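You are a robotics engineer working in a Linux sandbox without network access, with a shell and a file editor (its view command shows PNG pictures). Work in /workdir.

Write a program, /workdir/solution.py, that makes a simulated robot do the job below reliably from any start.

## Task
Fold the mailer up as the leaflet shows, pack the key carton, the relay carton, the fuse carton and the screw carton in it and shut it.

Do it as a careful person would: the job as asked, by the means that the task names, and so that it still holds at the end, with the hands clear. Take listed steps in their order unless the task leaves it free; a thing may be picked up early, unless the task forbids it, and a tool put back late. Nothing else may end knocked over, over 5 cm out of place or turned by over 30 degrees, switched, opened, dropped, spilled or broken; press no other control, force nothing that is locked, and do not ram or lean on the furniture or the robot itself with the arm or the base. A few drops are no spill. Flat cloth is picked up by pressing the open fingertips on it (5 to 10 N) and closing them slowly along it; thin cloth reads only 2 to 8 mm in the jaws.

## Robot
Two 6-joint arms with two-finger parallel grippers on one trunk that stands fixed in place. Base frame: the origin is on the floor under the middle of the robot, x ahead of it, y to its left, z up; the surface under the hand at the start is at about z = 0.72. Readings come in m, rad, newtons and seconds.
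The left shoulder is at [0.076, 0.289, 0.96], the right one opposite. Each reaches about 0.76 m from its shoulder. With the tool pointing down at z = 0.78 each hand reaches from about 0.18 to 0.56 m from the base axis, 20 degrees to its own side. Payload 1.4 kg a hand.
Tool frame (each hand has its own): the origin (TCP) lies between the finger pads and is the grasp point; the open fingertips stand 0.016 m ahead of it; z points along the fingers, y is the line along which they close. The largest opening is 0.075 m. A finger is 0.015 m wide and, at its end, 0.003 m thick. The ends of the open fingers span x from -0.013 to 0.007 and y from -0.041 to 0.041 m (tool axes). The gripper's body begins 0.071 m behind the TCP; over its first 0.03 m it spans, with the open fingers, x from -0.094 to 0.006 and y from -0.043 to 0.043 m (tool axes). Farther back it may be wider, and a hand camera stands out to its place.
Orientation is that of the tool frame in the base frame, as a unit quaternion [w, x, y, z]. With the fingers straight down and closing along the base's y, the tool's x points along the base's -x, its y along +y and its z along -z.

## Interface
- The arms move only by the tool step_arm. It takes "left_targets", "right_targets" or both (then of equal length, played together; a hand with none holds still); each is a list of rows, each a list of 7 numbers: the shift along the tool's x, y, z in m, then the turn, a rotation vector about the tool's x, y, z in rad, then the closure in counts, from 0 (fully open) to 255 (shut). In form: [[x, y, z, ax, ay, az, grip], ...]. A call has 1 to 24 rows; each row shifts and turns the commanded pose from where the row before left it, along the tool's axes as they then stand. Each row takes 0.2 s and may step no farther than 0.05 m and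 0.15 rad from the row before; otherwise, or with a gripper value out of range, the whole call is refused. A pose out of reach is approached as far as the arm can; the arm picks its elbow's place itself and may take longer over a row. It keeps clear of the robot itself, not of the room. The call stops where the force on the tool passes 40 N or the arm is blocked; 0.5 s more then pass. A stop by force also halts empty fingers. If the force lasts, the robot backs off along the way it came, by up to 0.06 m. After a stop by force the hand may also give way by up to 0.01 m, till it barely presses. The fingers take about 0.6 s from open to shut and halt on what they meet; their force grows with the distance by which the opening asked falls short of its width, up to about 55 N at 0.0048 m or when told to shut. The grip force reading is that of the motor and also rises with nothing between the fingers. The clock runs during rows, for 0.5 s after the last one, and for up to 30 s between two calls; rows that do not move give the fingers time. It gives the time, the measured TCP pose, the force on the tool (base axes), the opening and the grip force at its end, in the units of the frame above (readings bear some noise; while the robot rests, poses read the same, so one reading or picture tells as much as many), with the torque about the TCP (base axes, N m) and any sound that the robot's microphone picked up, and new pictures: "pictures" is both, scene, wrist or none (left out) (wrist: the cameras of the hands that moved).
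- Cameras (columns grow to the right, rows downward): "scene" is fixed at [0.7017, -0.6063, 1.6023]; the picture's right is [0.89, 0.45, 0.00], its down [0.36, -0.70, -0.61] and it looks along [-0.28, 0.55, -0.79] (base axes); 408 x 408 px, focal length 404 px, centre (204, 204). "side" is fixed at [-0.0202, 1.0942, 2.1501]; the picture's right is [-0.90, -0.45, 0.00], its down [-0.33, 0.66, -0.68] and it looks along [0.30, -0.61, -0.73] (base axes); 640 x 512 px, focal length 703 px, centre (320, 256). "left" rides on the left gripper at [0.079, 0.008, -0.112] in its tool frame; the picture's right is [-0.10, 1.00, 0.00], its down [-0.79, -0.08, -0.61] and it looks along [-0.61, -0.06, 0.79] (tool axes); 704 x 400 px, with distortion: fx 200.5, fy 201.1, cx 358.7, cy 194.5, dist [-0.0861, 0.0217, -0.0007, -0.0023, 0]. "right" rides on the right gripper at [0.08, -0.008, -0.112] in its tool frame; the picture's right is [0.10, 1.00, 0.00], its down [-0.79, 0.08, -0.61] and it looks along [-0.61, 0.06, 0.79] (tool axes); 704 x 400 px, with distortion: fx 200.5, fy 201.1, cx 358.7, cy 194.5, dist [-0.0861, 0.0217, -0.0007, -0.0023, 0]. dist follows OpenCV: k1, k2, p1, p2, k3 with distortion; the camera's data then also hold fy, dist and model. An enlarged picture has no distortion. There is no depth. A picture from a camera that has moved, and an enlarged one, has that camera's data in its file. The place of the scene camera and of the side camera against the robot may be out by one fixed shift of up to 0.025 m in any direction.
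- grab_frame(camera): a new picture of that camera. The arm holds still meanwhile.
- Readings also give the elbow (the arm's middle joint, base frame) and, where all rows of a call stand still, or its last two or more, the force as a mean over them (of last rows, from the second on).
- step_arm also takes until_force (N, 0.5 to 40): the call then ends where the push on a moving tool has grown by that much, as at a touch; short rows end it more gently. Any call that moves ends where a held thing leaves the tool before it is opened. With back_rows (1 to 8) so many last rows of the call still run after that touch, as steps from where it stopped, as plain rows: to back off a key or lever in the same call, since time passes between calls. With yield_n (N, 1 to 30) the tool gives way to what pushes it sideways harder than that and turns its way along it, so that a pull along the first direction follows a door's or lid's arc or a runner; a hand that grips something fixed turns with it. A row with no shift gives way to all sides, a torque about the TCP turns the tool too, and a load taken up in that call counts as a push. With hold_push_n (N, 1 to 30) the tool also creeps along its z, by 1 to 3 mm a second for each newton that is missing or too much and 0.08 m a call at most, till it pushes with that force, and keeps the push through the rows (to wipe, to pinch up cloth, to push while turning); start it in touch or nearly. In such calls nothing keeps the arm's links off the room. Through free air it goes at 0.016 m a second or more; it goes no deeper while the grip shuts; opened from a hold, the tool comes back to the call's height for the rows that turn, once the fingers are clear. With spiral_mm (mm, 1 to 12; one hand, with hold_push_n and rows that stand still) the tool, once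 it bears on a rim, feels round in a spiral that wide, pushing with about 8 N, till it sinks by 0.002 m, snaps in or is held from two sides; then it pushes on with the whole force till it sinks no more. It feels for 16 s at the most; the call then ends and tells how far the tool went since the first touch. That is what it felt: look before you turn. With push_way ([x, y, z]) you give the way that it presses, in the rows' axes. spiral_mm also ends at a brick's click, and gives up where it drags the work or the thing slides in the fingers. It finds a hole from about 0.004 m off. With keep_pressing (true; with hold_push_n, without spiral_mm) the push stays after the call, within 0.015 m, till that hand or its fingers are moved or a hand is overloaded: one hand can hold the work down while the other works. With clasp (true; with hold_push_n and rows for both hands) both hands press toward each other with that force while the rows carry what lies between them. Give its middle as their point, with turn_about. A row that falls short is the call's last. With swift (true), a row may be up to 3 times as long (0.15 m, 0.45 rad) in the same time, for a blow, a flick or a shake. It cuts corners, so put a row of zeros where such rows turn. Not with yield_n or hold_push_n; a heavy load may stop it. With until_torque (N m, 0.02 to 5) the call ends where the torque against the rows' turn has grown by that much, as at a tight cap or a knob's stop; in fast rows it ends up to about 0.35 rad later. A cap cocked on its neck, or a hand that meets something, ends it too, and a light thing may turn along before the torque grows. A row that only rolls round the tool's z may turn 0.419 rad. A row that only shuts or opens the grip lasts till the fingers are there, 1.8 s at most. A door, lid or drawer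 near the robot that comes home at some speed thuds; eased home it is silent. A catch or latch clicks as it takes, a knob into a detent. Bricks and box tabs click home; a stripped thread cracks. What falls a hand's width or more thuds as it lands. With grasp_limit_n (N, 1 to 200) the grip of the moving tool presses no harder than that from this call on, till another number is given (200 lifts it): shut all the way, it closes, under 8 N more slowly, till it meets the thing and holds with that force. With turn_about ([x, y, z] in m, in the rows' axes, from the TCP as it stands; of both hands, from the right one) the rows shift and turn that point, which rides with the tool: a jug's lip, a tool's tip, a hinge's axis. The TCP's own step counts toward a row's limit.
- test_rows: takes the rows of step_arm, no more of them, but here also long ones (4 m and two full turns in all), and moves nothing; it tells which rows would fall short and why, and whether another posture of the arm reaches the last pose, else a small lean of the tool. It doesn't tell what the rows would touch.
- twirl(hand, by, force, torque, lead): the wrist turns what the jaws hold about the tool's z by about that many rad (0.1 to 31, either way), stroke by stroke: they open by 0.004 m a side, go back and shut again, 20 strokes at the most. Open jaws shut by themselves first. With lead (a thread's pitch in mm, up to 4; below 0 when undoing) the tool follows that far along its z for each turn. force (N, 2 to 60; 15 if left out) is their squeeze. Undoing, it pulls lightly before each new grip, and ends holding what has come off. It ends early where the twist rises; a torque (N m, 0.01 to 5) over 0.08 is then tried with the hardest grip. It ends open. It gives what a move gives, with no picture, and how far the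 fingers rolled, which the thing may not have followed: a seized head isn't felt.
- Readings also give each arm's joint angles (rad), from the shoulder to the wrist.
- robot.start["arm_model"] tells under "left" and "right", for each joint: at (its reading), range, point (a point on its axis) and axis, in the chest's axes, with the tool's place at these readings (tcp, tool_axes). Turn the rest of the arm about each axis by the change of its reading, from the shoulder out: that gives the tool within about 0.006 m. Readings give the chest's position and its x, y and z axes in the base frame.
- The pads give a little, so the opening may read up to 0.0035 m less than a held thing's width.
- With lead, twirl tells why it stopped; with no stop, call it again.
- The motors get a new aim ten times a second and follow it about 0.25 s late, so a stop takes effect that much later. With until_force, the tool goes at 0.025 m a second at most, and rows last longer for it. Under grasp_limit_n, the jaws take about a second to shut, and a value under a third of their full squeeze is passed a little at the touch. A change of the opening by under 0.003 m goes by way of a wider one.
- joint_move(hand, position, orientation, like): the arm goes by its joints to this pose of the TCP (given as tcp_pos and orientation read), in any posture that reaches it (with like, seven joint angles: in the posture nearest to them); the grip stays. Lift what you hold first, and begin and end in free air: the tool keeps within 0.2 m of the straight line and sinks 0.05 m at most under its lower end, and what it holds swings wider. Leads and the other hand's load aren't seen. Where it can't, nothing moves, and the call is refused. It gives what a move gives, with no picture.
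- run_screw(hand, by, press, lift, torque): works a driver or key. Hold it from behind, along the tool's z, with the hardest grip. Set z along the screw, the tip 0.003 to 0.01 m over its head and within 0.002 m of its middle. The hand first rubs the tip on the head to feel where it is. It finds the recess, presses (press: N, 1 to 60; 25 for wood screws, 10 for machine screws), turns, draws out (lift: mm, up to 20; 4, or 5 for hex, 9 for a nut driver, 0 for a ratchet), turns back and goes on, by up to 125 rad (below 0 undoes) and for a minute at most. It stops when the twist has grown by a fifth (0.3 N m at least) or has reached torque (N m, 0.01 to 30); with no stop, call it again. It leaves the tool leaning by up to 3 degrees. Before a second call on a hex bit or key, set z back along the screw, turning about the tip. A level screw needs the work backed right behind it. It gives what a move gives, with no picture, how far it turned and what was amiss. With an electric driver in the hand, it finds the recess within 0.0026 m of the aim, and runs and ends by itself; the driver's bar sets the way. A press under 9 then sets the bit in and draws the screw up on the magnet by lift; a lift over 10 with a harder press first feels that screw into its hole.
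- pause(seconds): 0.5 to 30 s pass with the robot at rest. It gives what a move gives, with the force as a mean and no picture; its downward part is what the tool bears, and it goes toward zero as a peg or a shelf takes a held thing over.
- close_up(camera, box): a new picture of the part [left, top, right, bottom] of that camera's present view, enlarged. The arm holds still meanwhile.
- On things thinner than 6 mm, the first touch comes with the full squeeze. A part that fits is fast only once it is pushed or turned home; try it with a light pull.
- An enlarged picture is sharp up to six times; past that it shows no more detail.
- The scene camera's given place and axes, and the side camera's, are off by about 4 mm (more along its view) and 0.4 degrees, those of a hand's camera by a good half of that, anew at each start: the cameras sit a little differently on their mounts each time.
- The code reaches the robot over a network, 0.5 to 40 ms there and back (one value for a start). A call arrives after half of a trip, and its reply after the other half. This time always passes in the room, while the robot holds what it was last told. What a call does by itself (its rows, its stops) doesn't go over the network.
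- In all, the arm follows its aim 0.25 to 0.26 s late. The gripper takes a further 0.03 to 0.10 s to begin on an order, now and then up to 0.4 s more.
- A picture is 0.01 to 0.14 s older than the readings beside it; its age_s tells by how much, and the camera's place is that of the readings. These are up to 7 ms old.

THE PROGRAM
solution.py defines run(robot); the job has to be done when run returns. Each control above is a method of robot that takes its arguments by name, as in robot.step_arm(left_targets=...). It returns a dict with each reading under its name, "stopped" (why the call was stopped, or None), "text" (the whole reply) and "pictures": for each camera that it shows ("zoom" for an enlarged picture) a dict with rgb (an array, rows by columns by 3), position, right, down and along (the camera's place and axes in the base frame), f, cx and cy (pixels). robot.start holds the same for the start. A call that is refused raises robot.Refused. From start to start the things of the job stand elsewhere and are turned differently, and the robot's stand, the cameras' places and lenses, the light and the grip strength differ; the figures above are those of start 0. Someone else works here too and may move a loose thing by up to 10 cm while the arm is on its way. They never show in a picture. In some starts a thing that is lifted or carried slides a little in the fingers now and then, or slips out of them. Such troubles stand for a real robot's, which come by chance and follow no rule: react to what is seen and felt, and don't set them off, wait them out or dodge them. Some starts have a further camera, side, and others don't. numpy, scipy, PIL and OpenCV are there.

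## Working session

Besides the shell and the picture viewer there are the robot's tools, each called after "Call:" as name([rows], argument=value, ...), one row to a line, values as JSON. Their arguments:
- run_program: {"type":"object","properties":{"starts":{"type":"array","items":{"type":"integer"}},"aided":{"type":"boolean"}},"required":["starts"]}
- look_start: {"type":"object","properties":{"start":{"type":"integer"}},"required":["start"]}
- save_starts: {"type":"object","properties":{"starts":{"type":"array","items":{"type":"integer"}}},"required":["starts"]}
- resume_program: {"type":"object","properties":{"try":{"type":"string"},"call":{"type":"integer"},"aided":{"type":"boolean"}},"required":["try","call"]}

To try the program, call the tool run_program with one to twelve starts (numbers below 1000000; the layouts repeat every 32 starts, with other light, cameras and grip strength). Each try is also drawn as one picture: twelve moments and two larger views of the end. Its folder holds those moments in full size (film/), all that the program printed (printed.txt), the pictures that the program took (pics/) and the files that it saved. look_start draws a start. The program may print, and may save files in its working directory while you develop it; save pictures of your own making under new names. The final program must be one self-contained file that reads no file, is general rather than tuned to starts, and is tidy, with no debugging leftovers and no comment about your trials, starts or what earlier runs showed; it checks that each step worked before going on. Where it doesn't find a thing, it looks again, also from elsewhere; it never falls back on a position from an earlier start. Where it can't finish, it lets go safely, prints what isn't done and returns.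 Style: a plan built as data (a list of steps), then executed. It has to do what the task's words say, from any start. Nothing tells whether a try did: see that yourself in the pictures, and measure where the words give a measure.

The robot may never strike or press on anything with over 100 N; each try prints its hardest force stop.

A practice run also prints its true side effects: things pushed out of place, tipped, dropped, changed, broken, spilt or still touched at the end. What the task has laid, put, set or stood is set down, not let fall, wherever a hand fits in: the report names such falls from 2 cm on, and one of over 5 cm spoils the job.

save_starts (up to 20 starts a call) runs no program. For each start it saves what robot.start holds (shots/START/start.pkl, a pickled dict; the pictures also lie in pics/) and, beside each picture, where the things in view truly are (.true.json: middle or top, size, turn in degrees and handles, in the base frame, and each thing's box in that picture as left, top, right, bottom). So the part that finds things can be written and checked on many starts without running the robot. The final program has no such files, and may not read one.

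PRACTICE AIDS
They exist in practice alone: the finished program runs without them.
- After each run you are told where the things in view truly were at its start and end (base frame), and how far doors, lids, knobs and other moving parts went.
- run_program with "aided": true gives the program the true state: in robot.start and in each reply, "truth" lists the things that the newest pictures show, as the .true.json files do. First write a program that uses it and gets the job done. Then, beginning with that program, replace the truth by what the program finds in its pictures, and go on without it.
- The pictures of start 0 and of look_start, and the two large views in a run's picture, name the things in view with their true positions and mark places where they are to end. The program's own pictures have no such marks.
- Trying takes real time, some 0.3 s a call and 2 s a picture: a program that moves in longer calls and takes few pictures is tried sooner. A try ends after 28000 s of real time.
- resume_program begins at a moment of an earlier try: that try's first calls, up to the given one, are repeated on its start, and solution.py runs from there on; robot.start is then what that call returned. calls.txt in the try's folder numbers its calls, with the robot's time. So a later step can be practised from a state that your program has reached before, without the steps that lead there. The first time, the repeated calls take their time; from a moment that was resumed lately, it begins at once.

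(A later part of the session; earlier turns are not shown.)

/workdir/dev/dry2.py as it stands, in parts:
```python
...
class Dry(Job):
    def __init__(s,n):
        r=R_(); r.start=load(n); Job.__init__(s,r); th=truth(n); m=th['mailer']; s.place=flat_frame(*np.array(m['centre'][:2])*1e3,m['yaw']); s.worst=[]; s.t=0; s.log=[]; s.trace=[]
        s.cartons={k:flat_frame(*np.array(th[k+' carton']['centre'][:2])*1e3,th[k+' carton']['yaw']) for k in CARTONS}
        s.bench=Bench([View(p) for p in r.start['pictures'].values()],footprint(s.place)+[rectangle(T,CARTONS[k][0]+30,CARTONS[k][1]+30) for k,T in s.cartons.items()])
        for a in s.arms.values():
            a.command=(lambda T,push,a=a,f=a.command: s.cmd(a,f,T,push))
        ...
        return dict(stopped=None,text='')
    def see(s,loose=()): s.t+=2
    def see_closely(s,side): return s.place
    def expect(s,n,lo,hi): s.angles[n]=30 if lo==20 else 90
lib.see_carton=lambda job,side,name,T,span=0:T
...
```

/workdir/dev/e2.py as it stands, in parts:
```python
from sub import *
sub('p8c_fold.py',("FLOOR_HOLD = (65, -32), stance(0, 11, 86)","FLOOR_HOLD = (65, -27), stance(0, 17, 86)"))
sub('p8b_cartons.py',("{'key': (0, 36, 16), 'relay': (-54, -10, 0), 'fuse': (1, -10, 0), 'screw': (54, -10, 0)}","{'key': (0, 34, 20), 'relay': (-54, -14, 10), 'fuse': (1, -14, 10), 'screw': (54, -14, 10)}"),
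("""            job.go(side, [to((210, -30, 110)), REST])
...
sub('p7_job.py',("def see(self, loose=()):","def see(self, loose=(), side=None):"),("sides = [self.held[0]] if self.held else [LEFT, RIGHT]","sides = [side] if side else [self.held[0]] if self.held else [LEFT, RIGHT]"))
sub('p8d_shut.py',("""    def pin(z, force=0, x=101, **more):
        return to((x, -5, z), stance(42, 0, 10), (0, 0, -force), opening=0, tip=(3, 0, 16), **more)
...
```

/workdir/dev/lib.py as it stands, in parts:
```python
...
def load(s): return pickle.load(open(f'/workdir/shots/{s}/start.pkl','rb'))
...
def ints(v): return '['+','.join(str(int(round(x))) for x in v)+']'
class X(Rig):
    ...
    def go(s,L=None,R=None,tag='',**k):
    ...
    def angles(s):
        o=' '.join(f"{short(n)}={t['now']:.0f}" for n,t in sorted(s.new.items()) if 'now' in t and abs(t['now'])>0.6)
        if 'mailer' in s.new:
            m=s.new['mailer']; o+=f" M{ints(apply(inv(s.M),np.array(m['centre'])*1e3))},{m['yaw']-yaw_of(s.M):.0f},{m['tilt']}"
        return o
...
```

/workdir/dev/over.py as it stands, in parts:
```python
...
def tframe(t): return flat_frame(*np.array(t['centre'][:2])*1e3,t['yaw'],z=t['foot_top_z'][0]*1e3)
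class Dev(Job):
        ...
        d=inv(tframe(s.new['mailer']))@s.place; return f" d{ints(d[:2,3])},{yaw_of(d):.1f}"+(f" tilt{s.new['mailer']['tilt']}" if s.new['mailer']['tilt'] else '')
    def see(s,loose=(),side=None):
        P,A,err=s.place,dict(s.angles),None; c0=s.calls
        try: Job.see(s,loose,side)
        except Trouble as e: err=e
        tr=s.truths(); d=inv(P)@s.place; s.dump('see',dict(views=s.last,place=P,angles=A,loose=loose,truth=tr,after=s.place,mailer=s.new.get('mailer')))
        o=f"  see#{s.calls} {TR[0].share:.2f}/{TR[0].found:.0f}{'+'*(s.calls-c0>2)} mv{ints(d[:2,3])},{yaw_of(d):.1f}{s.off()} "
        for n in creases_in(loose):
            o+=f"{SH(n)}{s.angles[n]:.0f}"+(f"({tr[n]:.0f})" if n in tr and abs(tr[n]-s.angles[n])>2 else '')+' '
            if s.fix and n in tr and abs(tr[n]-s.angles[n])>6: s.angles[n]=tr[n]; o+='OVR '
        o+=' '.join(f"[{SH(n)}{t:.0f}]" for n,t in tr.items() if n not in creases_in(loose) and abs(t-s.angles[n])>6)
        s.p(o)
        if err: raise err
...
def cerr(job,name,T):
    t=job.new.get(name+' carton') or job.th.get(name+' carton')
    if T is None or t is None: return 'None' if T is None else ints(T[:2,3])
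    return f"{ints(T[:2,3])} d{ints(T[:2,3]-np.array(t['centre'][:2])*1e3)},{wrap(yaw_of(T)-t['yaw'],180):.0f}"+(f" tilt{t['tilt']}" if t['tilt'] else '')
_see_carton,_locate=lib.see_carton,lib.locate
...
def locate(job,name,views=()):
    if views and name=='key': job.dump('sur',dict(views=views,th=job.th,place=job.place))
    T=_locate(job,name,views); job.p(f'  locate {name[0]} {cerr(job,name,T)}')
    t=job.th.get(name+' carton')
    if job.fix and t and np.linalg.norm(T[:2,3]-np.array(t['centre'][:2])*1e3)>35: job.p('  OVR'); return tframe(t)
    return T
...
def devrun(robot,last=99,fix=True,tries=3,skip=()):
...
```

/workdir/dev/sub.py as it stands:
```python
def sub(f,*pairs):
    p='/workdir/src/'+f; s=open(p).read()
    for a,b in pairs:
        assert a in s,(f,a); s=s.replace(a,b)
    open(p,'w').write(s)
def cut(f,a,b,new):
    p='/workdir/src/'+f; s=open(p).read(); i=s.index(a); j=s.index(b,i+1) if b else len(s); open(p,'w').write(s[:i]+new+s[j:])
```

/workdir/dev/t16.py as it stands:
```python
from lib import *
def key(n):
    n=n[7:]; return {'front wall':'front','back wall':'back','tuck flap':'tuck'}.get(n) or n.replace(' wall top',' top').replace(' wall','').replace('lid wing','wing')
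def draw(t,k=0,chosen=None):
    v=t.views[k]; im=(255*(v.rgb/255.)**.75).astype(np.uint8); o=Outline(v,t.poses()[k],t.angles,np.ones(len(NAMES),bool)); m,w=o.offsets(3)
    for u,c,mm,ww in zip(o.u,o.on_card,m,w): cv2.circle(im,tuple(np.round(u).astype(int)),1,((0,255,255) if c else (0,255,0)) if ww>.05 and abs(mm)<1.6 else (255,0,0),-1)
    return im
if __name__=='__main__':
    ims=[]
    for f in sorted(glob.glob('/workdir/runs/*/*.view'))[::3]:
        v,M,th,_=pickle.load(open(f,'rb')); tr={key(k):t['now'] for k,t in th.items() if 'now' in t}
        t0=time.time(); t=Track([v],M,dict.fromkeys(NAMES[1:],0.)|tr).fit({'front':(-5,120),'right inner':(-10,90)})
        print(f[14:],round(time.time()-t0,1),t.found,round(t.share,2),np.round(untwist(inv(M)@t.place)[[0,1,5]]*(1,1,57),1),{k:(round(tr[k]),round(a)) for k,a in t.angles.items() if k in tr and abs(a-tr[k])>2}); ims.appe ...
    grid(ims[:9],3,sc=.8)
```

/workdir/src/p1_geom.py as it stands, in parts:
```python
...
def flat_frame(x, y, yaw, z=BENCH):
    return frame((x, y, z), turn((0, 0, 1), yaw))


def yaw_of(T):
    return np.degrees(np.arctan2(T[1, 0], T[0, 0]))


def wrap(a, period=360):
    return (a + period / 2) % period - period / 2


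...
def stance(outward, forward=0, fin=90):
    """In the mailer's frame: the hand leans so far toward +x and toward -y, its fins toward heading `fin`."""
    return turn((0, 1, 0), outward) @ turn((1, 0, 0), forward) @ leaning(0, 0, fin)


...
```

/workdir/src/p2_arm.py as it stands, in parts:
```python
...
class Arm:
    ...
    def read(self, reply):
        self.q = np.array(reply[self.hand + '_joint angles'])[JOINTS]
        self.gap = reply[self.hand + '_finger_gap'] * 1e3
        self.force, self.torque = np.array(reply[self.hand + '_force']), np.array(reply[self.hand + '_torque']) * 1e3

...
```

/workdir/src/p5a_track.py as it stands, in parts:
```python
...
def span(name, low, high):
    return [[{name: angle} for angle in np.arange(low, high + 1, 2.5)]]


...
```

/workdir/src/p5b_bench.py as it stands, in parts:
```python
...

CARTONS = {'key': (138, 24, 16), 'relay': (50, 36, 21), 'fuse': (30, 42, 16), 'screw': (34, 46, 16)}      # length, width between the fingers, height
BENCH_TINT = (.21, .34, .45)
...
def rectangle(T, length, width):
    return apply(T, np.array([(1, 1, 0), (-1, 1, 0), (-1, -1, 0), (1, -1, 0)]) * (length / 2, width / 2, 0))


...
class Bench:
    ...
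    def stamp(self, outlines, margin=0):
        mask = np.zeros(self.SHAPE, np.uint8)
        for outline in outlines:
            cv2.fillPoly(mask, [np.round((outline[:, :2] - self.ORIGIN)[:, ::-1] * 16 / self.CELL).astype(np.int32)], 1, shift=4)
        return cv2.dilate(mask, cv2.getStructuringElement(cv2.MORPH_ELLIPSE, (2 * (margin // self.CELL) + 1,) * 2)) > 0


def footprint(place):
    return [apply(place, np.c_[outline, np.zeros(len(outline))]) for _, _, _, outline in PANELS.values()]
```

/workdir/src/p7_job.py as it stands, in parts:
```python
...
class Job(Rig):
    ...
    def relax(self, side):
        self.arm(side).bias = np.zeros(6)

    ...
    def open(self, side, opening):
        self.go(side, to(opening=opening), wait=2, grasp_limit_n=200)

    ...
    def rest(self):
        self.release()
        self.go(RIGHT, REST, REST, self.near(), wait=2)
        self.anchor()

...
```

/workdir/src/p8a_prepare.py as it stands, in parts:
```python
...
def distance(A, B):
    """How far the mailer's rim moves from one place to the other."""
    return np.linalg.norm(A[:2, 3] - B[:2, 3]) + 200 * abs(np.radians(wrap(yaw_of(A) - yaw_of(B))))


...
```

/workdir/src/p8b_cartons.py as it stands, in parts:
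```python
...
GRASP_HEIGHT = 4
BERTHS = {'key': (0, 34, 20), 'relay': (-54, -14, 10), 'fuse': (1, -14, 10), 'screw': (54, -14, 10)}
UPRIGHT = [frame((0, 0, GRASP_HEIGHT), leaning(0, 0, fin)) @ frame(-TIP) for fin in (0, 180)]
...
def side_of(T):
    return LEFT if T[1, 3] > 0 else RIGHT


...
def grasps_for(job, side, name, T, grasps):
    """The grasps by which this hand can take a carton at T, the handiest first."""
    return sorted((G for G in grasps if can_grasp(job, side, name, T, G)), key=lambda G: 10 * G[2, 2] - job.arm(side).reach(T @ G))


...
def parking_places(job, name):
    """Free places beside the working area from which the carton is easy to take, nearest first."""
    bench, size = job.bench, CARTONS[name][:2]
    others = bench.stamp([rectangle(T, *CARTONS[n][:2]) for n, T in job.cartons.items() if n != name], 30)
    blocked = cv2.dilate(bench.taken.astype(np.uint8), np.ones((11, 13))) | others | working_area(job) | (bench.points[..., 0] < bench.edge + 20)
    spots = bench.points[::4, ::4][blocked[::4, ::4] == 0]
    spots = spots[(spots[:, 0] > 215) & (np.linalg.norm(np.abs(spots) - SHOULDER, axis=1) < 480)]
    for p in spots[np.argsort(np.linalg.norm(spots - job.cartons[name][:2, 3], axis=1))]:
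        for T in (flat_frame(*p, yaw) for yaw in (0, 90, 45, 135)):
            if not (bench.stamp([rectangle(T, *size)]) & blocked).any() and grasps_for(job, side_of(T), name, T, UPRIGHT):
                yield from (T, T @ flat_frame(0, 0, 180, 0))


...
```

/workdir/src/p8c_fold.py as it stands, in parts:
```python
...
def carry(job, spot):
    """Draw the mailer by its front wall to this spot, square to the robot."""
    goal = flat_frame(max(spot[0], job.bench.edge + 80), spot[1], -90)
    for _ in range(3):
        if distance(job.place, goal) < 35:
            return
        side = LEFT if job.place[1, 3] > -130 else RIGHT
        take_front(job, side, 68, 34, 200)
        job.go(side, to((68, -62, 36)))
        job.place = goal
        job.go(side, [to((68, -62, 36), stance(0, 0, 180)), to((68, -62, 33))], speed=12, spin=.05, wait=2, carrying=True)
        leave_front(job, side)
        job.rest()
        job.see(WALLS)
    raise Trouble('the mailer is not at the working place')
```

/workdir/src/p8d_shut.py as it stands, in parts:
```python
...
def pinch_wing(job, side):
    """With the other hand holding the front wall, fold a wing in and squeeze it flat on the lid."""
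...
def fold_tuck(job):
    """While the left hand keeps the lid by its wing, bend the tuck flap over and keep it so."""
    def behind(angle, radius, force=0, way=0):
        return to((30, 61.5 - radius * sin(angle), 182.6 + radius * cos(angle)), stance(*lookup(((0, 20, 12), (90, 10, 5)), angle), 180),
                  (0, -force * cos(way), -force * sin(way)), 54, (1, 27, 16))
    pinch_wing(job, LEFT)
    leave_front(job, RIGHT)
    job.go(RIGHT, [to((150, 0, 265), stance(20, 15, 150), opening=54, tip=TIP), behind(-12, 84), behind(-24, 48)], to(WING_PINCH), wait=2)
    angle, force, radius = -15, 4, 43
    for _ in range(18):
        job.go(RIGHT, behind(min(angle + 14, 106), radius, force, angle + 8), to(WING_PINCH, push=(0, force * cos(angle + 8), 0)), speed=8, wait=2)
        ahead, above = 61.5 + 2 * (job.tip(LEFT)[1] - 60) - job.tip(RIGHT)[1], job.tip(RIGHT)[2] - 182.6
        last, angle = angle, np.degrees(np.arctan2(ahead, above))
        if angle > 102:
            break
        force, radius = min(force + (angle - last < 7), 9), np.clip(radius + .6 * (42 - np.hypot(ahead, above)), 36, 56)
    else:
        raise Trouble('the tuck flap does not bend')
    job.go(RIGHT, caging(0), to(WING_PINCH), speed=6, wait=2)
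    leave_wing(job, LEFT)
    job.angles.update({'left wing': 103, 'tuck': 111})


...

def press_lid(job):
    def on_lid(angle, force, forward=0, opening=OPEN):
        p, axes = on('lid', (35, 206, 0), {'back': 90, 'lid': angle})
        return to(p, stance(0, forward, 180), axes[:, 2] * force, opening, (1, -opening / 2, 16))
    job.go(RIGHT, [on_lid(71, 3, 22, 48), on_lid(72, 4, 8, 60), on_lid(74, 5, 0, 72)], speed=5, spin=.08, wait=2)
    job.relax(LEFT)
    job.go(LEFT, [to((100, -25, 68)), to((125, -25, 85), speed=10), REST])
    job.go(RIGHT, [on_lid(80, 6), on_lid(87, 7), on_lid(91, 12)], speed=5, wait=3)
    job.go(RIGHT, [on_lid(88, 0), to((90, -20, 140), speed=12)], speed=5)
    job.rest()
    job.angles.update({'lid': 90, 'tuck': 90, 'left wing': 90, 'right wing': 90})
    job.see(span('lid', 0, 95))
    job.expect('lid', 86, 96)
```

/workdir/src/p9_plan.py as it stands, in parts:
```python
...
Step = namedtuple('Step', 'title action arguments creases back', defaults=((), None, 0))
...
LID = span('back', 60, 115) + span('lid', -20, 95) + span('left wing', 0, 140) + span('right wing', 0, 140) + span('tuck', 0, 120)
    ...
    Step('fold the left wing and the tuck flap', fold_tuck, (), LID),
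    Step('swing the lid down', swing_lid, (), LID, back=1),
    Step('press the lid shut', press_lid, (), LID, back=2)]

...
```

```bash
cd /workdir/dev; python3 - <<'E'
from sub import *
sub('p5b_bench.py',("CARTONS = {'key': (138, 24, 16), 'relay': (50, 36, 21), 'fuse': (30, 42, 16), 'screw': (34, 46, 16)}      # length, width between the fingers, height",
 "CARTONS = {  # length, width between the fingers, height\n    'key': (138, 24, 16), 'relay': (50, 36, 21), 'fuse': (30, 42, 16), 'screw': (34, 46, 16)}"))
sub('p8b_cartons.py',("'relay': (-54, -14, 10), 'fuse': (1, -14, 10), 'screw': (54, -14, 10)}","'relay': (-43, -14, 10), 'fuse': (7, -14, 10), 'screw': (50, -14, 10)}"),
("""            if not (bench.stamp([rectangle(T, *size)]) & blocked).any() and grasps_for(job, side_of(T), name, T, UPRIGHT):
""","""            if not (bench.stamp([rectangle(T, *size)]) & blocked).any() and all(
                    grasps_for(job, side_of(T), name, flat_frame(p[0] + dx, p[1], yaw_of(T) + dyaw), UPRIGHT) for dx, dyaw in ((-15, -10), (-15, 10), (15, 0))):
"""))
cut('p8d_shut.py',"def press_lid(job):",None,'''def press_lid(job):
    def on_lid(angle, force, forward=0, opening=OPEN, **more):
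        p, axes = on('lid', (35, 206, 0), {'back': 90, 'lid': angle})
        return to(p, stance(0, forward, 180), axes[:, 2] * force, opening, (1, -opening / 2, 16), **more)
    job.go(RIGHT, [on_lid(71, 3, 22, 48), on_lid(72, 4, 8, 60), on_lid(74, 5, 0, 72)], speed=5, spin=.08, wait=2)
    job.relax(LEFT)
    job.go(LEFT, [to((100, -25, 68)), to((125, -25, 85), speed=10), REST])
    for force in (12, 20, 25):
        job.go(RIGHT, [on_lid(80, 6), on_lid(87, 7), on_lid(91, force)], speed=5, wait=3)
        job.go(RIGHT, [on_lid(88, 0), to((90, -20, 140), speed=12)], speed=5)
        job.rest()
        job.angles.update({'lid': 90, 'tuck': 90, 'left wing': 100, 'right wing': 100})
        job.see(span('lid', 0, 95))
        if not 70 < job.angles['lid'] < 87:
            break
        job.go(RIGHT, [to((90, -20, 140), stance(0, 0, 180)), on_lid(55, 0), on_lid(72, 0, speed=8)])
    job.expect('lid', 86, 96)
''')
sub('p9_plan.py',("    Step('swing the lid down', swing_lid, (), LID, back=1),\n    Step('press the lid shut', press_lid, (), LID, back=2)]","    Step('swing the lid down', swing_lid, (), span('lid', -20, 95), back=1),\n    Step('press the lid shut', press_lid, (), span('lid', -20, 95), back=2)]"))
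sub('p8d_shut.py',("    pinch_wing(job, LEFT)\n    leave_front","    job.expect('lid', -20, 30)\n    pinch_wing(job, LEFT)\n    leave_front"))
s=open('over.py').read()
s=s.replace("wrap(yaw_of(T)-t['yaw'],180):.0f}","wrap(yaw_of(T)-t['yaw']-90*(name in ('fuse','screw')),180):.0f}").replace("job.p('  OVR'); return tframe(t)","job.p('  OVR'); return tframe(t)@flat_frame(0,0,90*(name in ('fuse','screw')),0)")
s=s.replace("            if s.fix and n in tr and abs(tr[n]-s.angles[n])>6: s.angles[n]=tr[n]; o+='OVR '","            if n in tr and abs(tr[n]-s.angles[n])>6:\n                o+='OVR ' if s.fix else 'BAD '\n                if s.fix: s.angles[n]=tr[n]")
open('over.py','w').write(s)
s=open('dry2.py').read()
s=s.replace("def see(s,loose=()):","def see(s,loose=(),side=None):").replace("th[k+' carton']['yaw'])","th[k+' carton']['yaw']+90*(k in('fuse','screw')))").replace("s.angles[n]=30 if lo==20 else 90","s.angles[n]=30 if lo in(20,18) else 5 if hi==30 else 90")
open('dry2.py','w').write(s)
E
time python3 dry2.py 27 "list(range(32))"
```

```text
0 edge222 st[395,-70] k[300,280] t=641 cpu7
1 edge118 st[395,-70] r[480,280] f[500,-400] s[420,-460] t=685 cpu9
2 edge172 st[395,-70] f[520,-380] s[260,-380] t=657 cpu7
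3 edge268 st[356,-70] r[440,300] f[480,-380] s[500,-460] t=677 cpu8
4 edge262 st[350,-70] k[420,320] r[520,260] f[520,-380] 8:0.09,lP,start_back:80 t=667 cpu7
5 edge168 st[395,-70] f[380,-460] s[480,-380] t=650 cpu7
6 edge308 st[395,-70] k[520,320] r[440,300] f[480,-380] s[440,-460] t=669 cpu7
7 edge158 st[395,-110] k[400,300] r[240,260] 3:0.08,lP,pick:56 s[280,-420] 9:-0.07,r,fold_back:102 t=683 cpu8
8 edge228 st[395,-150] k[380,300] r[300,380] f[300,-460] s[480,-460] 8:-1,r,start_back:80 9:-1,r,fold_back:102 t=698 cpu10
9 edge268 st[356,-70] f[320,-460] s[480,-380] t=682 cpu13
10 edge268 st[356,-70] f[520,-380] s[380,-460] t=667 cpu12
11 edge158 st[395,-70] k[440,300] s[480,-380] t=660 cpu6
12 edge318 st[395,-70] k[500,280] r[380,320] t=660 cpu12
13 edge222 st[395,-70] k[420,300] f[480,-380] t=638 cpu11
14 edge222 st[395,-70] k[460,300] f[520,-380] t=645 cpu9
15 edge226 st[395,-70] k[500,280] f[520,-380] s[460,-440] t=659 cpu7
16 edge178 st[395,-70] k[440,300] f[260,-380] 4:0.07,rP,transfer:76 s[440,-440] t=657 cpu7
17 edge182 st[395,-70] f[360,-460] s[480,-380] t=671 cpu7
18 edge122 st[395,-110] k[380,300] r[260,260] s[300,-480] 9:-0.07,r,fold_back:102 t=699 cpu9
19 edge178 st[395,-70] k[500,280] r[300,260] s[480,-380] t=656 cpu10
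20 edge262 st[350,-70] k[500,280] r[380,320] s[500,-460] 8:0.09,lP,start_back:80 t=674 cpu7
21 edge272 st[360,-70] k[480,300] s[520,-380] 18:-0.03,lP,square_back:175 19:0.0,lP,fold_side:286 20:-0.05,rP,raise_side:224 t=657 cpu8
22 edge178 st[395,-80] k[320,320] r[480,280] f[300,-400] s[480,-400] t=674 cpu8
23 edge212 st[395,-70] k[440,300] r[300,260] t=638 cpu6
24 edge222 st[395,-80] f[280,-400] s[340,-460] t=649 cpu6
25 edge222 st[395,-70] f[300,-380] s[500,-380] t=665 cpu8
26 edge218 st[395,-70] f[480,-380] s[280,-380] t=650 cpu7
27 edge282 st[370,-70] k[480,300] r[360,320] f[340,-460] s[520,-380] 18:0.01,lP,square_back:175 19:0.05,lP,fold_side:286 20:-0.0,rP,raise_side:224 t=664 cpu7
28 edge166 st[395,-70] k[300,280] r[520,260] f[480,-380] s[320,-440] t=675 cpu8
29 edge162 st[395,-70] k[360,300] r[240,260] f[480,280] s[460,-540] t=677 cpu7
30 edge162 st[395,-80] f[400,-460] s[260,-400] 23:0.07,lP,transfer:76 t=670 cpu8
31 edge178 st[395,-70] k[300,280] r[440,300] f[240,-380] t=659 cpu7
real	2m13.617s
user	3m48.460s
sys	0m0.694s
```

```bash
cd /workdir/dev; python3 - <<'E'
from sub import *
sub('p8c_fold.py',("        if distance(job.place, goal) < 35:\n","        if distance(job.place, goal) < 35 and job.place[0, 3] > goal[0, 3] - 15:\n"))
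E
cd /workdir; cat > solution.py <<'E'
import sys; sys.path.insert(0,'/workdir/dev'); from over import *
def run(robot): devrun(robot,fix=False,tries=3)
E
```

```text
(no output)
```

Call:
run_program(starts=[67,65], aided=true)

```text
start 67: the program ran to its end; ended at 423 s after 192 calls; force stops 0; side effects: kit box is still touched; picture: runs/085_start67/film.png
truly, at the start (base frame, m): mailer middle [0.421, -0.014, 0.721], turned -101.0 degrees; key carton middle [0.454, 0.414, 0.728], turned 159.0 degrees; mailer inside top [0.424, -0.014, 0.723], turned -101.0 degrees; relay carton middle [0.42, 0.281, 0.73], turned -128.0 degrees; fuse carton middle [0.438, -0.319, 0.728], turned 115.0 degrees; screw carton middle [0.549, -0.362, 0.728], turned -89.0 degrees; mailer left front ear middle [0.355, 0.129, 0.721], turned to -0.0 degrees (shut 90.0, open 0.0); mailer right front ear middle [0.306, -0.121, 0.721], turned to -0.0 degrees (shut 90.0, open 0.0); mailer right outer wall middle [0.395, -0.146, 0.721], turned to 0.0 degrees (shut 90.0, open 0.0); mailer right wall top middle [0.388, -0.18, 0.721], turned to 0.0 degrees (shut 90.0, open 0.0); mailer right inner wall middle [0.382, -0.214, 0.721], turned to 0.0 degrees (shut 90.0, open 0.0); mailer left outer wall middle [0.446, 0.119, 0.721], turned to 0.0 degrees (shut 90.0, open 0.0); mailer left wall top middle [0.453, 0.153, 0.721], turned to 0.0 degrees (shut 90.0, open 0.0); mailer front wall middle [0.329, 0.004, 0.721], turned to 0.0 degrees (shut 90.0, open 0.0); mailer left inner wall middle [0.459, 0.187, 0.721], turned to 0.0 degrees (shut 90.0, open 0.0); mailer right back ear middle [0.486, -0.156, 0.721], turned to 0.0 degrees (shut 90.0, open 0.0)
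truly, at the end (base frame, m): mailer middle [0.393, -0.079, 0.721], turned -92.0 degrees; key carton middle [0.454, 0.414, 0.728], turned 159.0 degrees; mailer inside top [0.397, -0.079, 0.723], turned -92.0 degrees; relay carton middle [0.444, 0.288, 0.73], turned -46.0 degrees; fuse carton middle [0.466, -0.398, 0.728], turned 178.0 degrees; screw carton middle [0.34, -0.47, 0.728], turned 42.0 degrees; mailer left front ear middle [0.361, 0.023, 0.753], turned to 90.0 degrees (shut 90.0, open 0.0); mailer left outer wall middle [0.398, 0.051, 0.739], turned to 33.8 degrees (shut 90.0, open 0.0); mailer front wall middle [0.33, -0.076, 0.753], turned to 87.6 degrees (shut 90.0, open 0.0); mailer left back ear middle [0.44, 0.019, 0.758], turned to 90.2 degrees (shut 90.0, open 0.0); mailer right lid wing middle [0.478, -0.197, 0.842], turned to 10.0 degrees (shut 90.0, open 0.0); mailer left wall top middle [0.399, 0.08, 0.759], turned to 1.3 degrees (shut 90.0, open 0.0); mailer back wall middle [0.462, -0.081, 0.752], turned to 74.8 degrees (shut 90.0, open 0.0); mailer left inner wall middle [0.4, 0.108, 0.779], turned to 1.3 degrees (shut 90.0, open 0.0); mailer tuck flap middle [0.51, -0.083, 0.925], turned to 0.2 degrees (shut 90.0, open 0.0); mailer left lid wing middle [0.492, 0.033, 0.841], turned to 0.0 degrees (shut 90.0, open 0.0)
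truly, parts that move: mailer left front ear turns from 90 (shut) to 0 (open) degrees: -0 at the start, -76.7 to 172 on the way, 90 at the end; mailer right front ear turns from 90 (shut) to 0 (open) degrees: -0 at the start, -76.7 to 172 on the way, 91.2 at the end; mailer right outer wall turns from 90 (shut) to 0 (open) degrees: 0 at the start, -1.7 to 75.3 on the way, 33.6 at the end; mailer right wall top turns from 90 (shut) to 0 (open) degrees: 0 at the start, -0.8 to 7.3 on the way, 1.2 at the end; mailer right inner wall turns from 90 (shut) to 0 (open) degrees: 0 at the start, 0 to 6.5 on the way, 1.3 at the end; mailer left outer wall turns from 90 (shut) to 0 (open) degrees: 0 at the start, -1 to 74.6 on the way, 33.8 at the end; mailer left wall top turns from 90 (shut) to 0 (open) degrees: 0 at the start, -0.8 to 7.2 on the way, 1.3 at the end; mailer front wall turns from 90 (shut) to 0 (open) degrees: 0 at the start, 0 to 160.9 on the way, 87.6 at the end
Could not square the back wall: a pose was out of reach
Could not get the hands clear: a pose was out of reach

start 65: the program ran to its end; ended at 178 s after 105 calls; force stops 0; side effects: none; picture: runs/085_start65/film.png
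truly, at the start (base frame, m): mailer middle [0.371, -0.068, 0.721], turned 26.0 degrees; key carton middle [0.3, 0.309, 0.728], turned -125.0 degrees; mailer inside top [0.37, -0.064, 0.723], turned 26.0 degrees; relay carton middle [0.448, 0.264, 0.73], turned 140.0 degrees; fuse carton middle [0.485, -0.236, 0.728], turned 113.0 degrees; screw carton middle [0.416, -0.372, 0.728], turned 98.0 degrees; mailer front wall middle [0.412, -0.152, 0.721], turned to 0.0 degrees (shut 90.0, open 0.0); mailer left front ear middle [0.296, -0.206, 0.721], turned to -0.0 degrees (shut 90.0, open 0.0); mailer left outer wall middle [0.25, -0.126, 0.721], turned to 0.0 degrees (shut 90.0, open 0.0); mailer left wall top middle [0.218, -0.142, 0.721], turned to 0.0 degrees (shut 90.0, open 0.0); mailer right front ear middle [0.526, -0.096, 0.721], turned to -0.0 degrees (shut 90.0, open 0.0); mailer back wall middle [0.331, 0.016, 0.721], turned to -0.0 degrees (shut 90.0, open 0.0); mailer left inner wall middle [0.187, -0.156, 0.721], turned to 0.0 degrees (shut 90.0, open 0.0); mailer left back ear middle [0.217, -0.04, 0.721], turned to 0.0 degrees (shut 90.0, open 0.0); mailer lid middle [0.292, 0.098, 0.721], turned to -0.0 degrees (shut 90.0, open 0.0); mailer right outer wall middle [0.493, -0.01, 0.721], turned to 0.0 degrees (shut 90.0, open 0.0)
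truly, at the end (base frame, m): mailer middle [0.509, -0.01, 0.722], turned 10.0 degrees; key carton middle [0.3, 0.309, 0.728], turned -125.0 degrees; mailer inside top [0.509, -0.006, 0.723], turned 10.0 degrees; relay carton middle [0.442, 0.315, 0.73], turned 142.0 degrees; fuse carton middle [0.483, -0.403, 0.728], turned 90.0 degrees; screw carton middle [0.422, -0.46, 0.728], turned 91.0 degrees; mailer left lid wing middle [0.364, 0.153, 0.722], turned to 0.2 degrees (shut 90.0, open 0.0); mailer tuck flap middle [0.464, 0.258, 0.722], turned to 0.1 degrees (shut 90.0, open 0.0); mailer lid middle [0.478, 0.172, 0.722], turned to 0.1 degrees (shut 90.0, open 0.0); mailer left back ear middle [0.368, 0.059, 0.722], turned to 0.2 degrees (shut 90.0, open 0.0); mailer back wall middle [0.494, 0.082, 0.721], turned to 0.0 degrees (shut 90.0, open 0.0); scrap tray middle [0.28, -0.565, 0.735], turned -90.0 degrees; mailer right lid wing middle [0.592, 0.192, 0.722], turned to 0.0 degrees (shut 90.0, open 0.0); mailer left front ear middle [0.399, -0.122, 0.722], turned to 0.1 degrees (shut 90.0, open 0.0); mailer left outer wall middle [0.376, -0.033, 0.722], turned to 0.0 degrees (shut 90.0, open 0.0); mailer left wall top middle [0.342, -0.038, 0.722], turned to 0.1 degrees (shut 90.0, open 0.0)
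truly, parts that move: mailer front wall turns from 90 (shut) to 0 (open) degrees: 0 at the start, 0 to 0.1 on the way, 0 at the end; mailer left front ear turns from 90 (shut) to 0 (open) degrees: -0 at the start, -0 to 0.1 on the way, 0.1 at the end; mailer left outer wall turns from 90 (shut) to 0 (open) degrees: 0 at the start, 0 to 0.2 on the way, 0 at the end; mailer left wall top turns from 90 (shut) to 0 (open) degrees: 0 at the start, -0.1 to 0.2 on the way, 0.1 at the end; mailer right front ear turns from 90 (shut) to 0 (open) degrees: -0 at the start, -0 to -0 on the way, 0 at the end; mailer back wall turns from 90 (shut) to 0 (open) degrees: -0 at the start, -0 to 0.1 on the way, 0 at the end; mailer left inner wall turns from 90 (shut) to 0 (open) degrees: 0 at the start, 0 to 0.4 on the way, 0.3 at the end; mailer left back ear turns from 90 (shut) to 0 (open) degrees: 0 at the start, 0 to 0.2 on the way, 0.2 at the end
Could not slide the blank to the working place: a pose was out of reach
Could not slide the blank to the working place: the mailer is not seen
Could not get the hands clear: the mailer is not seen
```

```bash
cd /workdir; for r in $(ls -d runs/* | sort -n | tail -2); do echo == $r; grep -v 'locate\|pick:\|transfer:\|park:\|pack:' $r/log.txt | cut -c1-200; done
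```

```text
== runs/085_start65
0 survey #0 18s d[-3,4],-0.8 cpu20
  edge128 goal[395,-70]
3 clear #21 54s
4 clear #31 72s
5 clear #41 88s
  see#54 0.94/536 mv[-1,0],-0.2 d[-4,4],-1.1 
  see#60 0.94/461 mv[-30,35],22.4 d[-10,1],-0.2 
  #61 110s slide_along:147 R[2,-74,101] e[-137,17,8] F[-2,-1,0] L[-4,123,96] e[168,44,-4] F[1,-1,0]  | left hand out of reach, approached as far as the arm can: row 5 (row 5: the arm would meet the ot
6 slide() #51-61 FAIL a pose was out of reach
      d[-10,1],-0.2
  see#72 0.90/546 mv[4,1],0.2 d[-6,2],0.0 
  see#75 0.90/510 mv[0,0],0.1 d[-7,2],0.1 
  see#89 0.18/109+ mv[0,0],0.0 
6 slide() #72-89 FAIL the mailer is not seen
      d[-123,-39],-100.0
  see#105 0.23/158+ mv[0,0],0.0 
END 24 105
== runs/085_start67
0 survey #0 18s d[-11,-2],1.6 cpu21
  edge278 goal[366,-70]
3 clear #21 55s
4 clear #31 74s
5 clear #41 98s
  see#56 0.80/536 mv[0,0],0.0 d[-11,-2],1.6 
  see#61 0.72/441 mv[-6,6],0.5 d[-9,3],1.5 
6 slide #53 116s
  see#86 0.87/688 mv[1,4],1.9 d[-11,3],1.3 F86 lfe-38 rfe-38 
7 fold_front #62 170s
  see#105 0.80/616 mv[0,1],0.1 d[-11,4],1.4 B27 lbe-1 rbe-2(0) 
8 start_back #86 218s
  see#122 0.70/654 mv[1,-1],-0.2 d[-10,3],1.2 B94 lbe-36 rbe-39 [rw10]
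9 fold_back #105 254s
  see#133 0.75/700 mv[0,1],-0.5 d[-11,3],1.5 F86 B93 [rw10]
10 carry #122 272s
  see#138 0.77/361 mv[-3,-1],0.2 d[-13,2],1.8 F86 B81 rbe90 [rw10]
11 fold_ear #133 290s
  see#144 0.72/354 mv[3,2],-0.6 d[-10,4],1.2 F77 B80 rfe89(91) [rw10]
12 fold_ear #138 309s
  see#150 0.87/324 mv[2,-3],0.0 d[-8,1],1.2 F82 B73 lbe90 
13 fold_ear #144 329s
  see#156 0.87/319 mv[-2,1],0.2 d[-10,2],1.5 F76 B73 lfe91 
14 fold_ear #150 348s
  see#171 0.68/584 mv[-2,2],0.2 d[-12,3],1.7 F87 B74 ro33 rt6(1) ri-1(1) [rw10]
15 start_side #156 381s
  see#185 0.68/600 mv[0,-2],-0.5 d[-10,2],1.2 F87 B75 lo32 lt2 li3 [rw10]
16 start_side #171 411s
  #187 419s square_back:176 R[145,91,183] e[37,-2,55] F[-1,-3,0]  | right hand out of reach, approached as far as the arm can: row 8 (row 8: joint 4 at its end (1 is at the shoulder); short by 0.015 m
18 square_back() #185-187 FAIL a pose was out of reach
    lfe90 lo34 F88 lbe90 rw10 B75  d[-10,2],1.2
  #190 421s - L[-65,-31,4] e[1,0,0] F[-1,-2,21] R[143,92,183] e[-2,1,1] F[0,-2,0] !!room[-0.09  0.85  1.02  1.53  1.18  1.51] 
  #191 422s - L[-65,-30,5] e[1,0,1] F[-1,-1,22] R[142,92,183] e[-2,0,1] F[-1,-2,0] !!room[-0.09  0.85  1.02  1.53  1.18  1.51] 
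  #192 423s - L[-66,-33,5] e[0,6,-73] F[-1,0,14] R[143,91,184] e[-14,-6,-70] F[0,-1,-1] !!room[-0.12  0.97  0.52  1.92  1.18  1.48]  | right hand out of reach, approached as far as the arm can: row 1 
END 12 192
```

```bash
cd /workdir; sed -n '/== 6/,$p' runs/085_start65/trace.txt | cut -c1-330 | head -40; grep -A14 '^#61 ' runs/085_start65/full.txt | grep -i 'reach\|stopped' | cut -c1-600; echo; grep -A30 '^#187 ' runs/085_start67/full.txt | grep -i 'reach\|stopped' | head -3| cut -c1-600;  grep -A30 '^#192 ' runs/085_start67/full.txt | grep -i 'reach\|stopped' | cut -c1-600
```

```text
== 6 slide the blank to the working place
#52 92s slide_along:147 R[-171,-80,100] e[1,-1,0] F[1,-1,0] L[108,250,100] e[-2,0,0] F[-1,0,-1] 
>>   see#54 0.94/536 mv[-1,0],-0.2 d[-4,4],-1.1 
#55 96s slide_along:152 R[-175,-79,2] e[-10,-8,2] F[-3,-3,4] L[100,244,0] e[1,2,0] F[1,0,1] 
#57 104s slide_along:155 R[-145,2,3] e[-12,-18,3] F[-4,-2,4] L[250,19,-5] e[-18,37,-5] F[-5,8,7] 
#58 107s slide_along:156 R[-141,20,112] e[0,-2,2] F[-1,-1,-1] L[242,24,93] e[1,2,-2] F[2,-2,-1] 
>>   see#60 0.94/461 mv[-30,35],22.4 d[-10,1],-0.2 
#61 110s slide_along:147 R[2,-74,101] e[-137,17,8] F[-2,-1,0] L[-4,123,96] e[168,44,-4] F[1,-1,0]  | left hand out of reach, approached as far as the arm can: row 5 (row 5: the arm would meet the other arm; short by 0.005 m and 0.017 rad)
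>>   #61 110s slide_along:147 R[2,-74,101] e[-137,17,8] F[-2,-1,0] L[-4,123,96] e[168,44,-4] F[1,-1,0]  | left hand out of reach, approached as far as the arm can: row 5 (row 5: the arm would meet the other arm; short by 0.005 m and 0.017 rad)
>> 6 slide() #51-61 FAIL a pose was out of reach
>>       d[-10,1],-0.2
#64 112s - L[-9,123,97] e[-3,0,3] F[0,0,0] R[4,-73,99] e[1,1,-3] F[-1,-1,1] 
#65 114s - L[-9,123,97] e[-3,0,3] F[1,0,0] R[4,-73,99] e[1,1,-3] F[-2,0,0] 
#66 116s - L[-17,124,172] e[-4,-3,3] F[-2,2,0] R[0,-76,173] e[2,1,-3] F[0,0,-1] 
#69 118s - R[-1,-75,177] e[1,1,1] F[1,0,0] L[-15,125,172] e[-2,-2,4] F[0,0,0] 
#70 122s - R[-3,-203,118] e[-2,-1,-2] F[0,0,1] L[-59,194,119] e[-1,1,-1] F[2,0,0] 
>>   see#72 0.90/546 mv[4,1],0.2 d[-6,2],0.0 
== 6 slide the blank to the working place
#73 126s slide_along:147 R[140,-92,92] e[2,0,0] F[0,-1,1] L[-173,79,100] e[0,0,0] F[-1,2,0] 
>>   see#75 0.90/510 mv[0,0],0.1 d[-7,2],0.1 
#76 129s slide_along:152 R[161,-70,3] e[-3,0,3] F[-1,0,1] L[-173,80,3] e[-9,10,3] F[-4,2,3] 
#79 142s slide_along:155 R[-42,-148,1] e[16,12,1] F[1,0,1] L[-47,141,2] e[-80,-39,2] F[-7,-4,13] 
#80 144s slide_along:156 R[-62,-164,109] e[0,2,-1] F[-1,0,-1] L[19,193,104] e[-2,1,-4] F[0,-1,0] 
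#83 148s slide_along:159 L[-199,58,131] e[1,0,-2] F[1,2,0] R[191,-73,136] e[-2,0,1] F[0,0,-1] 
#86 152s slide_along:159 L[-226,55,157] e[-1,-3,-2] F[0,2,0] R[216,-75,160] e[-1,-2,0] F[0,1,-1] 
#89 156s slide_along:159 L[-250,57,182] e[0,-1,-2] F[-1,-1,-2] R[243,-74,185] e[1,0,0] F[0,0,-1] 
>>   see#89 0.18/109+ mv[0,0],0.0 
>> 6 slide() #72-89 FAIL the mailer is not seen
>>       d[-123,-39],-100.0
#92 158s - L[-250,57,183] e[1,-1,-1] F[0,-2,-1] R[243,-74,185] e[0,0,0] F[-1,0,-1] 
#93 160s - L[-250,57,183] e[1,-1,-1] F[1,0,0] R[243,-74,185] e[0,0,0] F[0,0,-1] 
#94 162s - L[-252,52,258] e[0,-2,0] F[-1,-2,-2] R[243,-74,258] e[1,0,-2] F[0,0,0] 
#95 163s - R[243,-74,258] e[1,0,-2] F[-1,0,-1] L[-252,52,258] e[0,-2,0] F[0,-2,-2] 
#96 166s - R[201,-31,119] e[1,-1,-1] F[-1,1,1] L[-200,-31,121] e[0,-1,1] F[1,1,0] 
#99 170s - L[-225,-29,145] e[0,1,0] F[0,0,-1] R[225,-31,144] e[0,-1,-1] F[-1,0,-1] 
#102 174s - L[-249,-32,169] e[1,-2,-1] F[0,0,-1] R[249,-32,169] e[-1,-2,-1] F[-1,0,-1] 
#105 178s - L[-274,-31,194] e[1,-1,-1] F[0,1,0] R[273,-31,192] e[-2,-1,-3] F[-1,-2,0] 
>>   see#105 0.23/158+ mv[0,0],0.0 
>> END 24 105
left hand out of reach, approached as far as the arm can: row 5 (row 5: the arm would meet the other arm; short by 0.005 m and 0.017 rad)

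right hand out of reach, approached as far as the arm can: row 8 (row 8: joint 4 at its end (1 is at the shoulder); short by 0.015 m and 0.122 rad)
right hand out of reach, approached as far as the arm can: row 1 (row 1: joint 4 at its end (1 is at the shoulder); short by 0.005 m and 0.017 rad)
```

View /workdir/runs/085_start65/film.png

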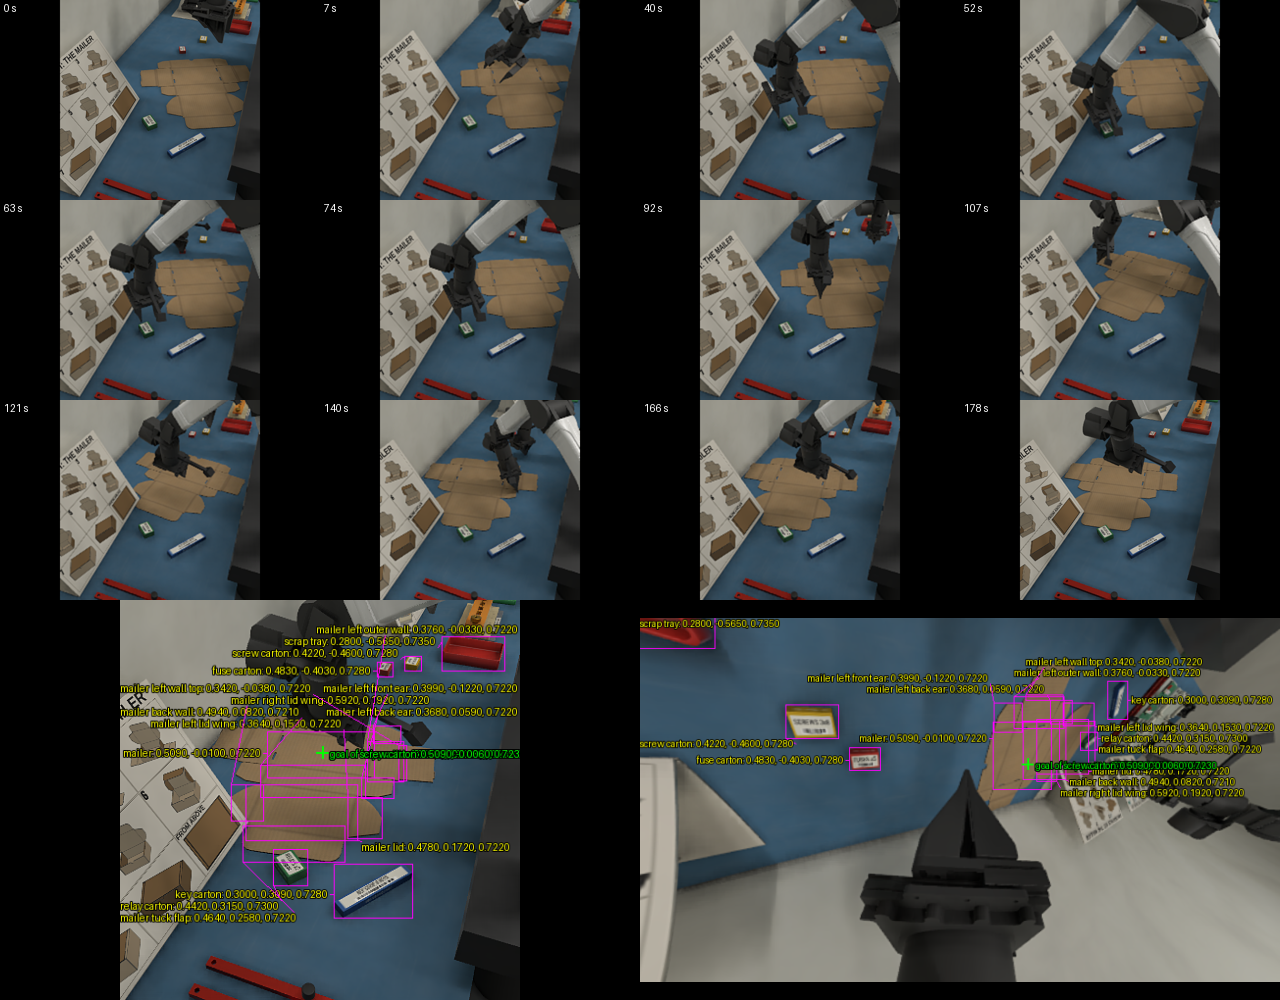

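```bash
cd /workdir; cat > dev/t30.py <<'E'
import sys; sys.path.insert(0,'/workdir/dev')
from over import *
run=sys.argv[1]; st=pickle.load(open(f'/workdir/runs/{run}/s{sys.argv[2]}.st','rb'))
b=st['bench']; img=np.full(b.SHAPE+(3,),255,np.uint8); img[b.taken]=(120,120,120); K=4
img=cv2.resize(img,None,fx=K,fy=K,interpolation=0)
def px(P): return np.round((P[:,:2]-b.ORIGIN)[:,::-1]*K/b.CELL+K/2).astype(np.int32)
def draw(T,c):
    for o in footprint(T): cv2.polylines(img,[px(o)],True,c,1)
r=st['route']
for T in r[::8]+r[-1:]: draw(T,(255,200,200))
print([(ints(T[:2,3]),round(yaw_of(T))) for T in r[::8]])
for n,T in st['cartons'].items(): cv2.polylines(img,[px(rectangle(T,*CARTONS[n][:2]))],True,(0,0,0),2)
for f,c in zip(sorted(glob.glob(f'/workdir/runs/{run}/see*.pk')),itertools.cycle([(0,0,255),(0,160,0),(255,0,0),(0,160,255),(200,0,200)])):
    d=pickle.load(open(f,'rb')); t=d['mailer']
    print(f[-9:],ints(d['place'][:2,3]),round(yaw_of(d['place'])),ints(d['after'][:2,3]),round(yaw_of(d['after'])),t and (t['centre'],t['yaw'],t['tilt']))
    if t and f[-6:-3] in sys.argv[3:]: draw(tframe(t),c)
cv2.imwrite('/workdir/v/a.png',img[::-1,::-1])
E
python3 dev/t30.py 085_start65 72 054 060 089; ls runs/085_start65/film
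```

```text
[('[367,-65]', 25), ('[382,-90]', 10), ('[396,-110]', -5), ('[406,-123]', -19), ('[411,-128]', -34), ('[412,-122]', -49), ('[408,-108]', -64), ('[401,-88]', -79)]
see054.pk [367,-65] 25 [366,-66] 25 ([0.371, -0.068, 0.721], 26.0, 0)
see060.pk [410,-127] -31 [402,-82] -8 ([0.412, -0.085, 0.722], -8.0, 0)
see072.pk [402,-82] -8 [406,-82] -8 ([0.412, -0.085, 0.722], -8.0, 0)
see075.pk [406,-82] -8 [406,-82] -8 ([0.412, -0.085, 0.722], -8.0, 0)
see089.pk [395,-70] -90 [395,-70] -90 None
see105.pk [395,-70] -90 [395,-70] -90 None
00_0s.png
01_7s.png
02_40s.png
03_52s.png
04_63s.png
05_74s.png
06_92s.png
07_107s.png
08_121s.png
09_140s.png
10_166s.png
11_178s.png
```

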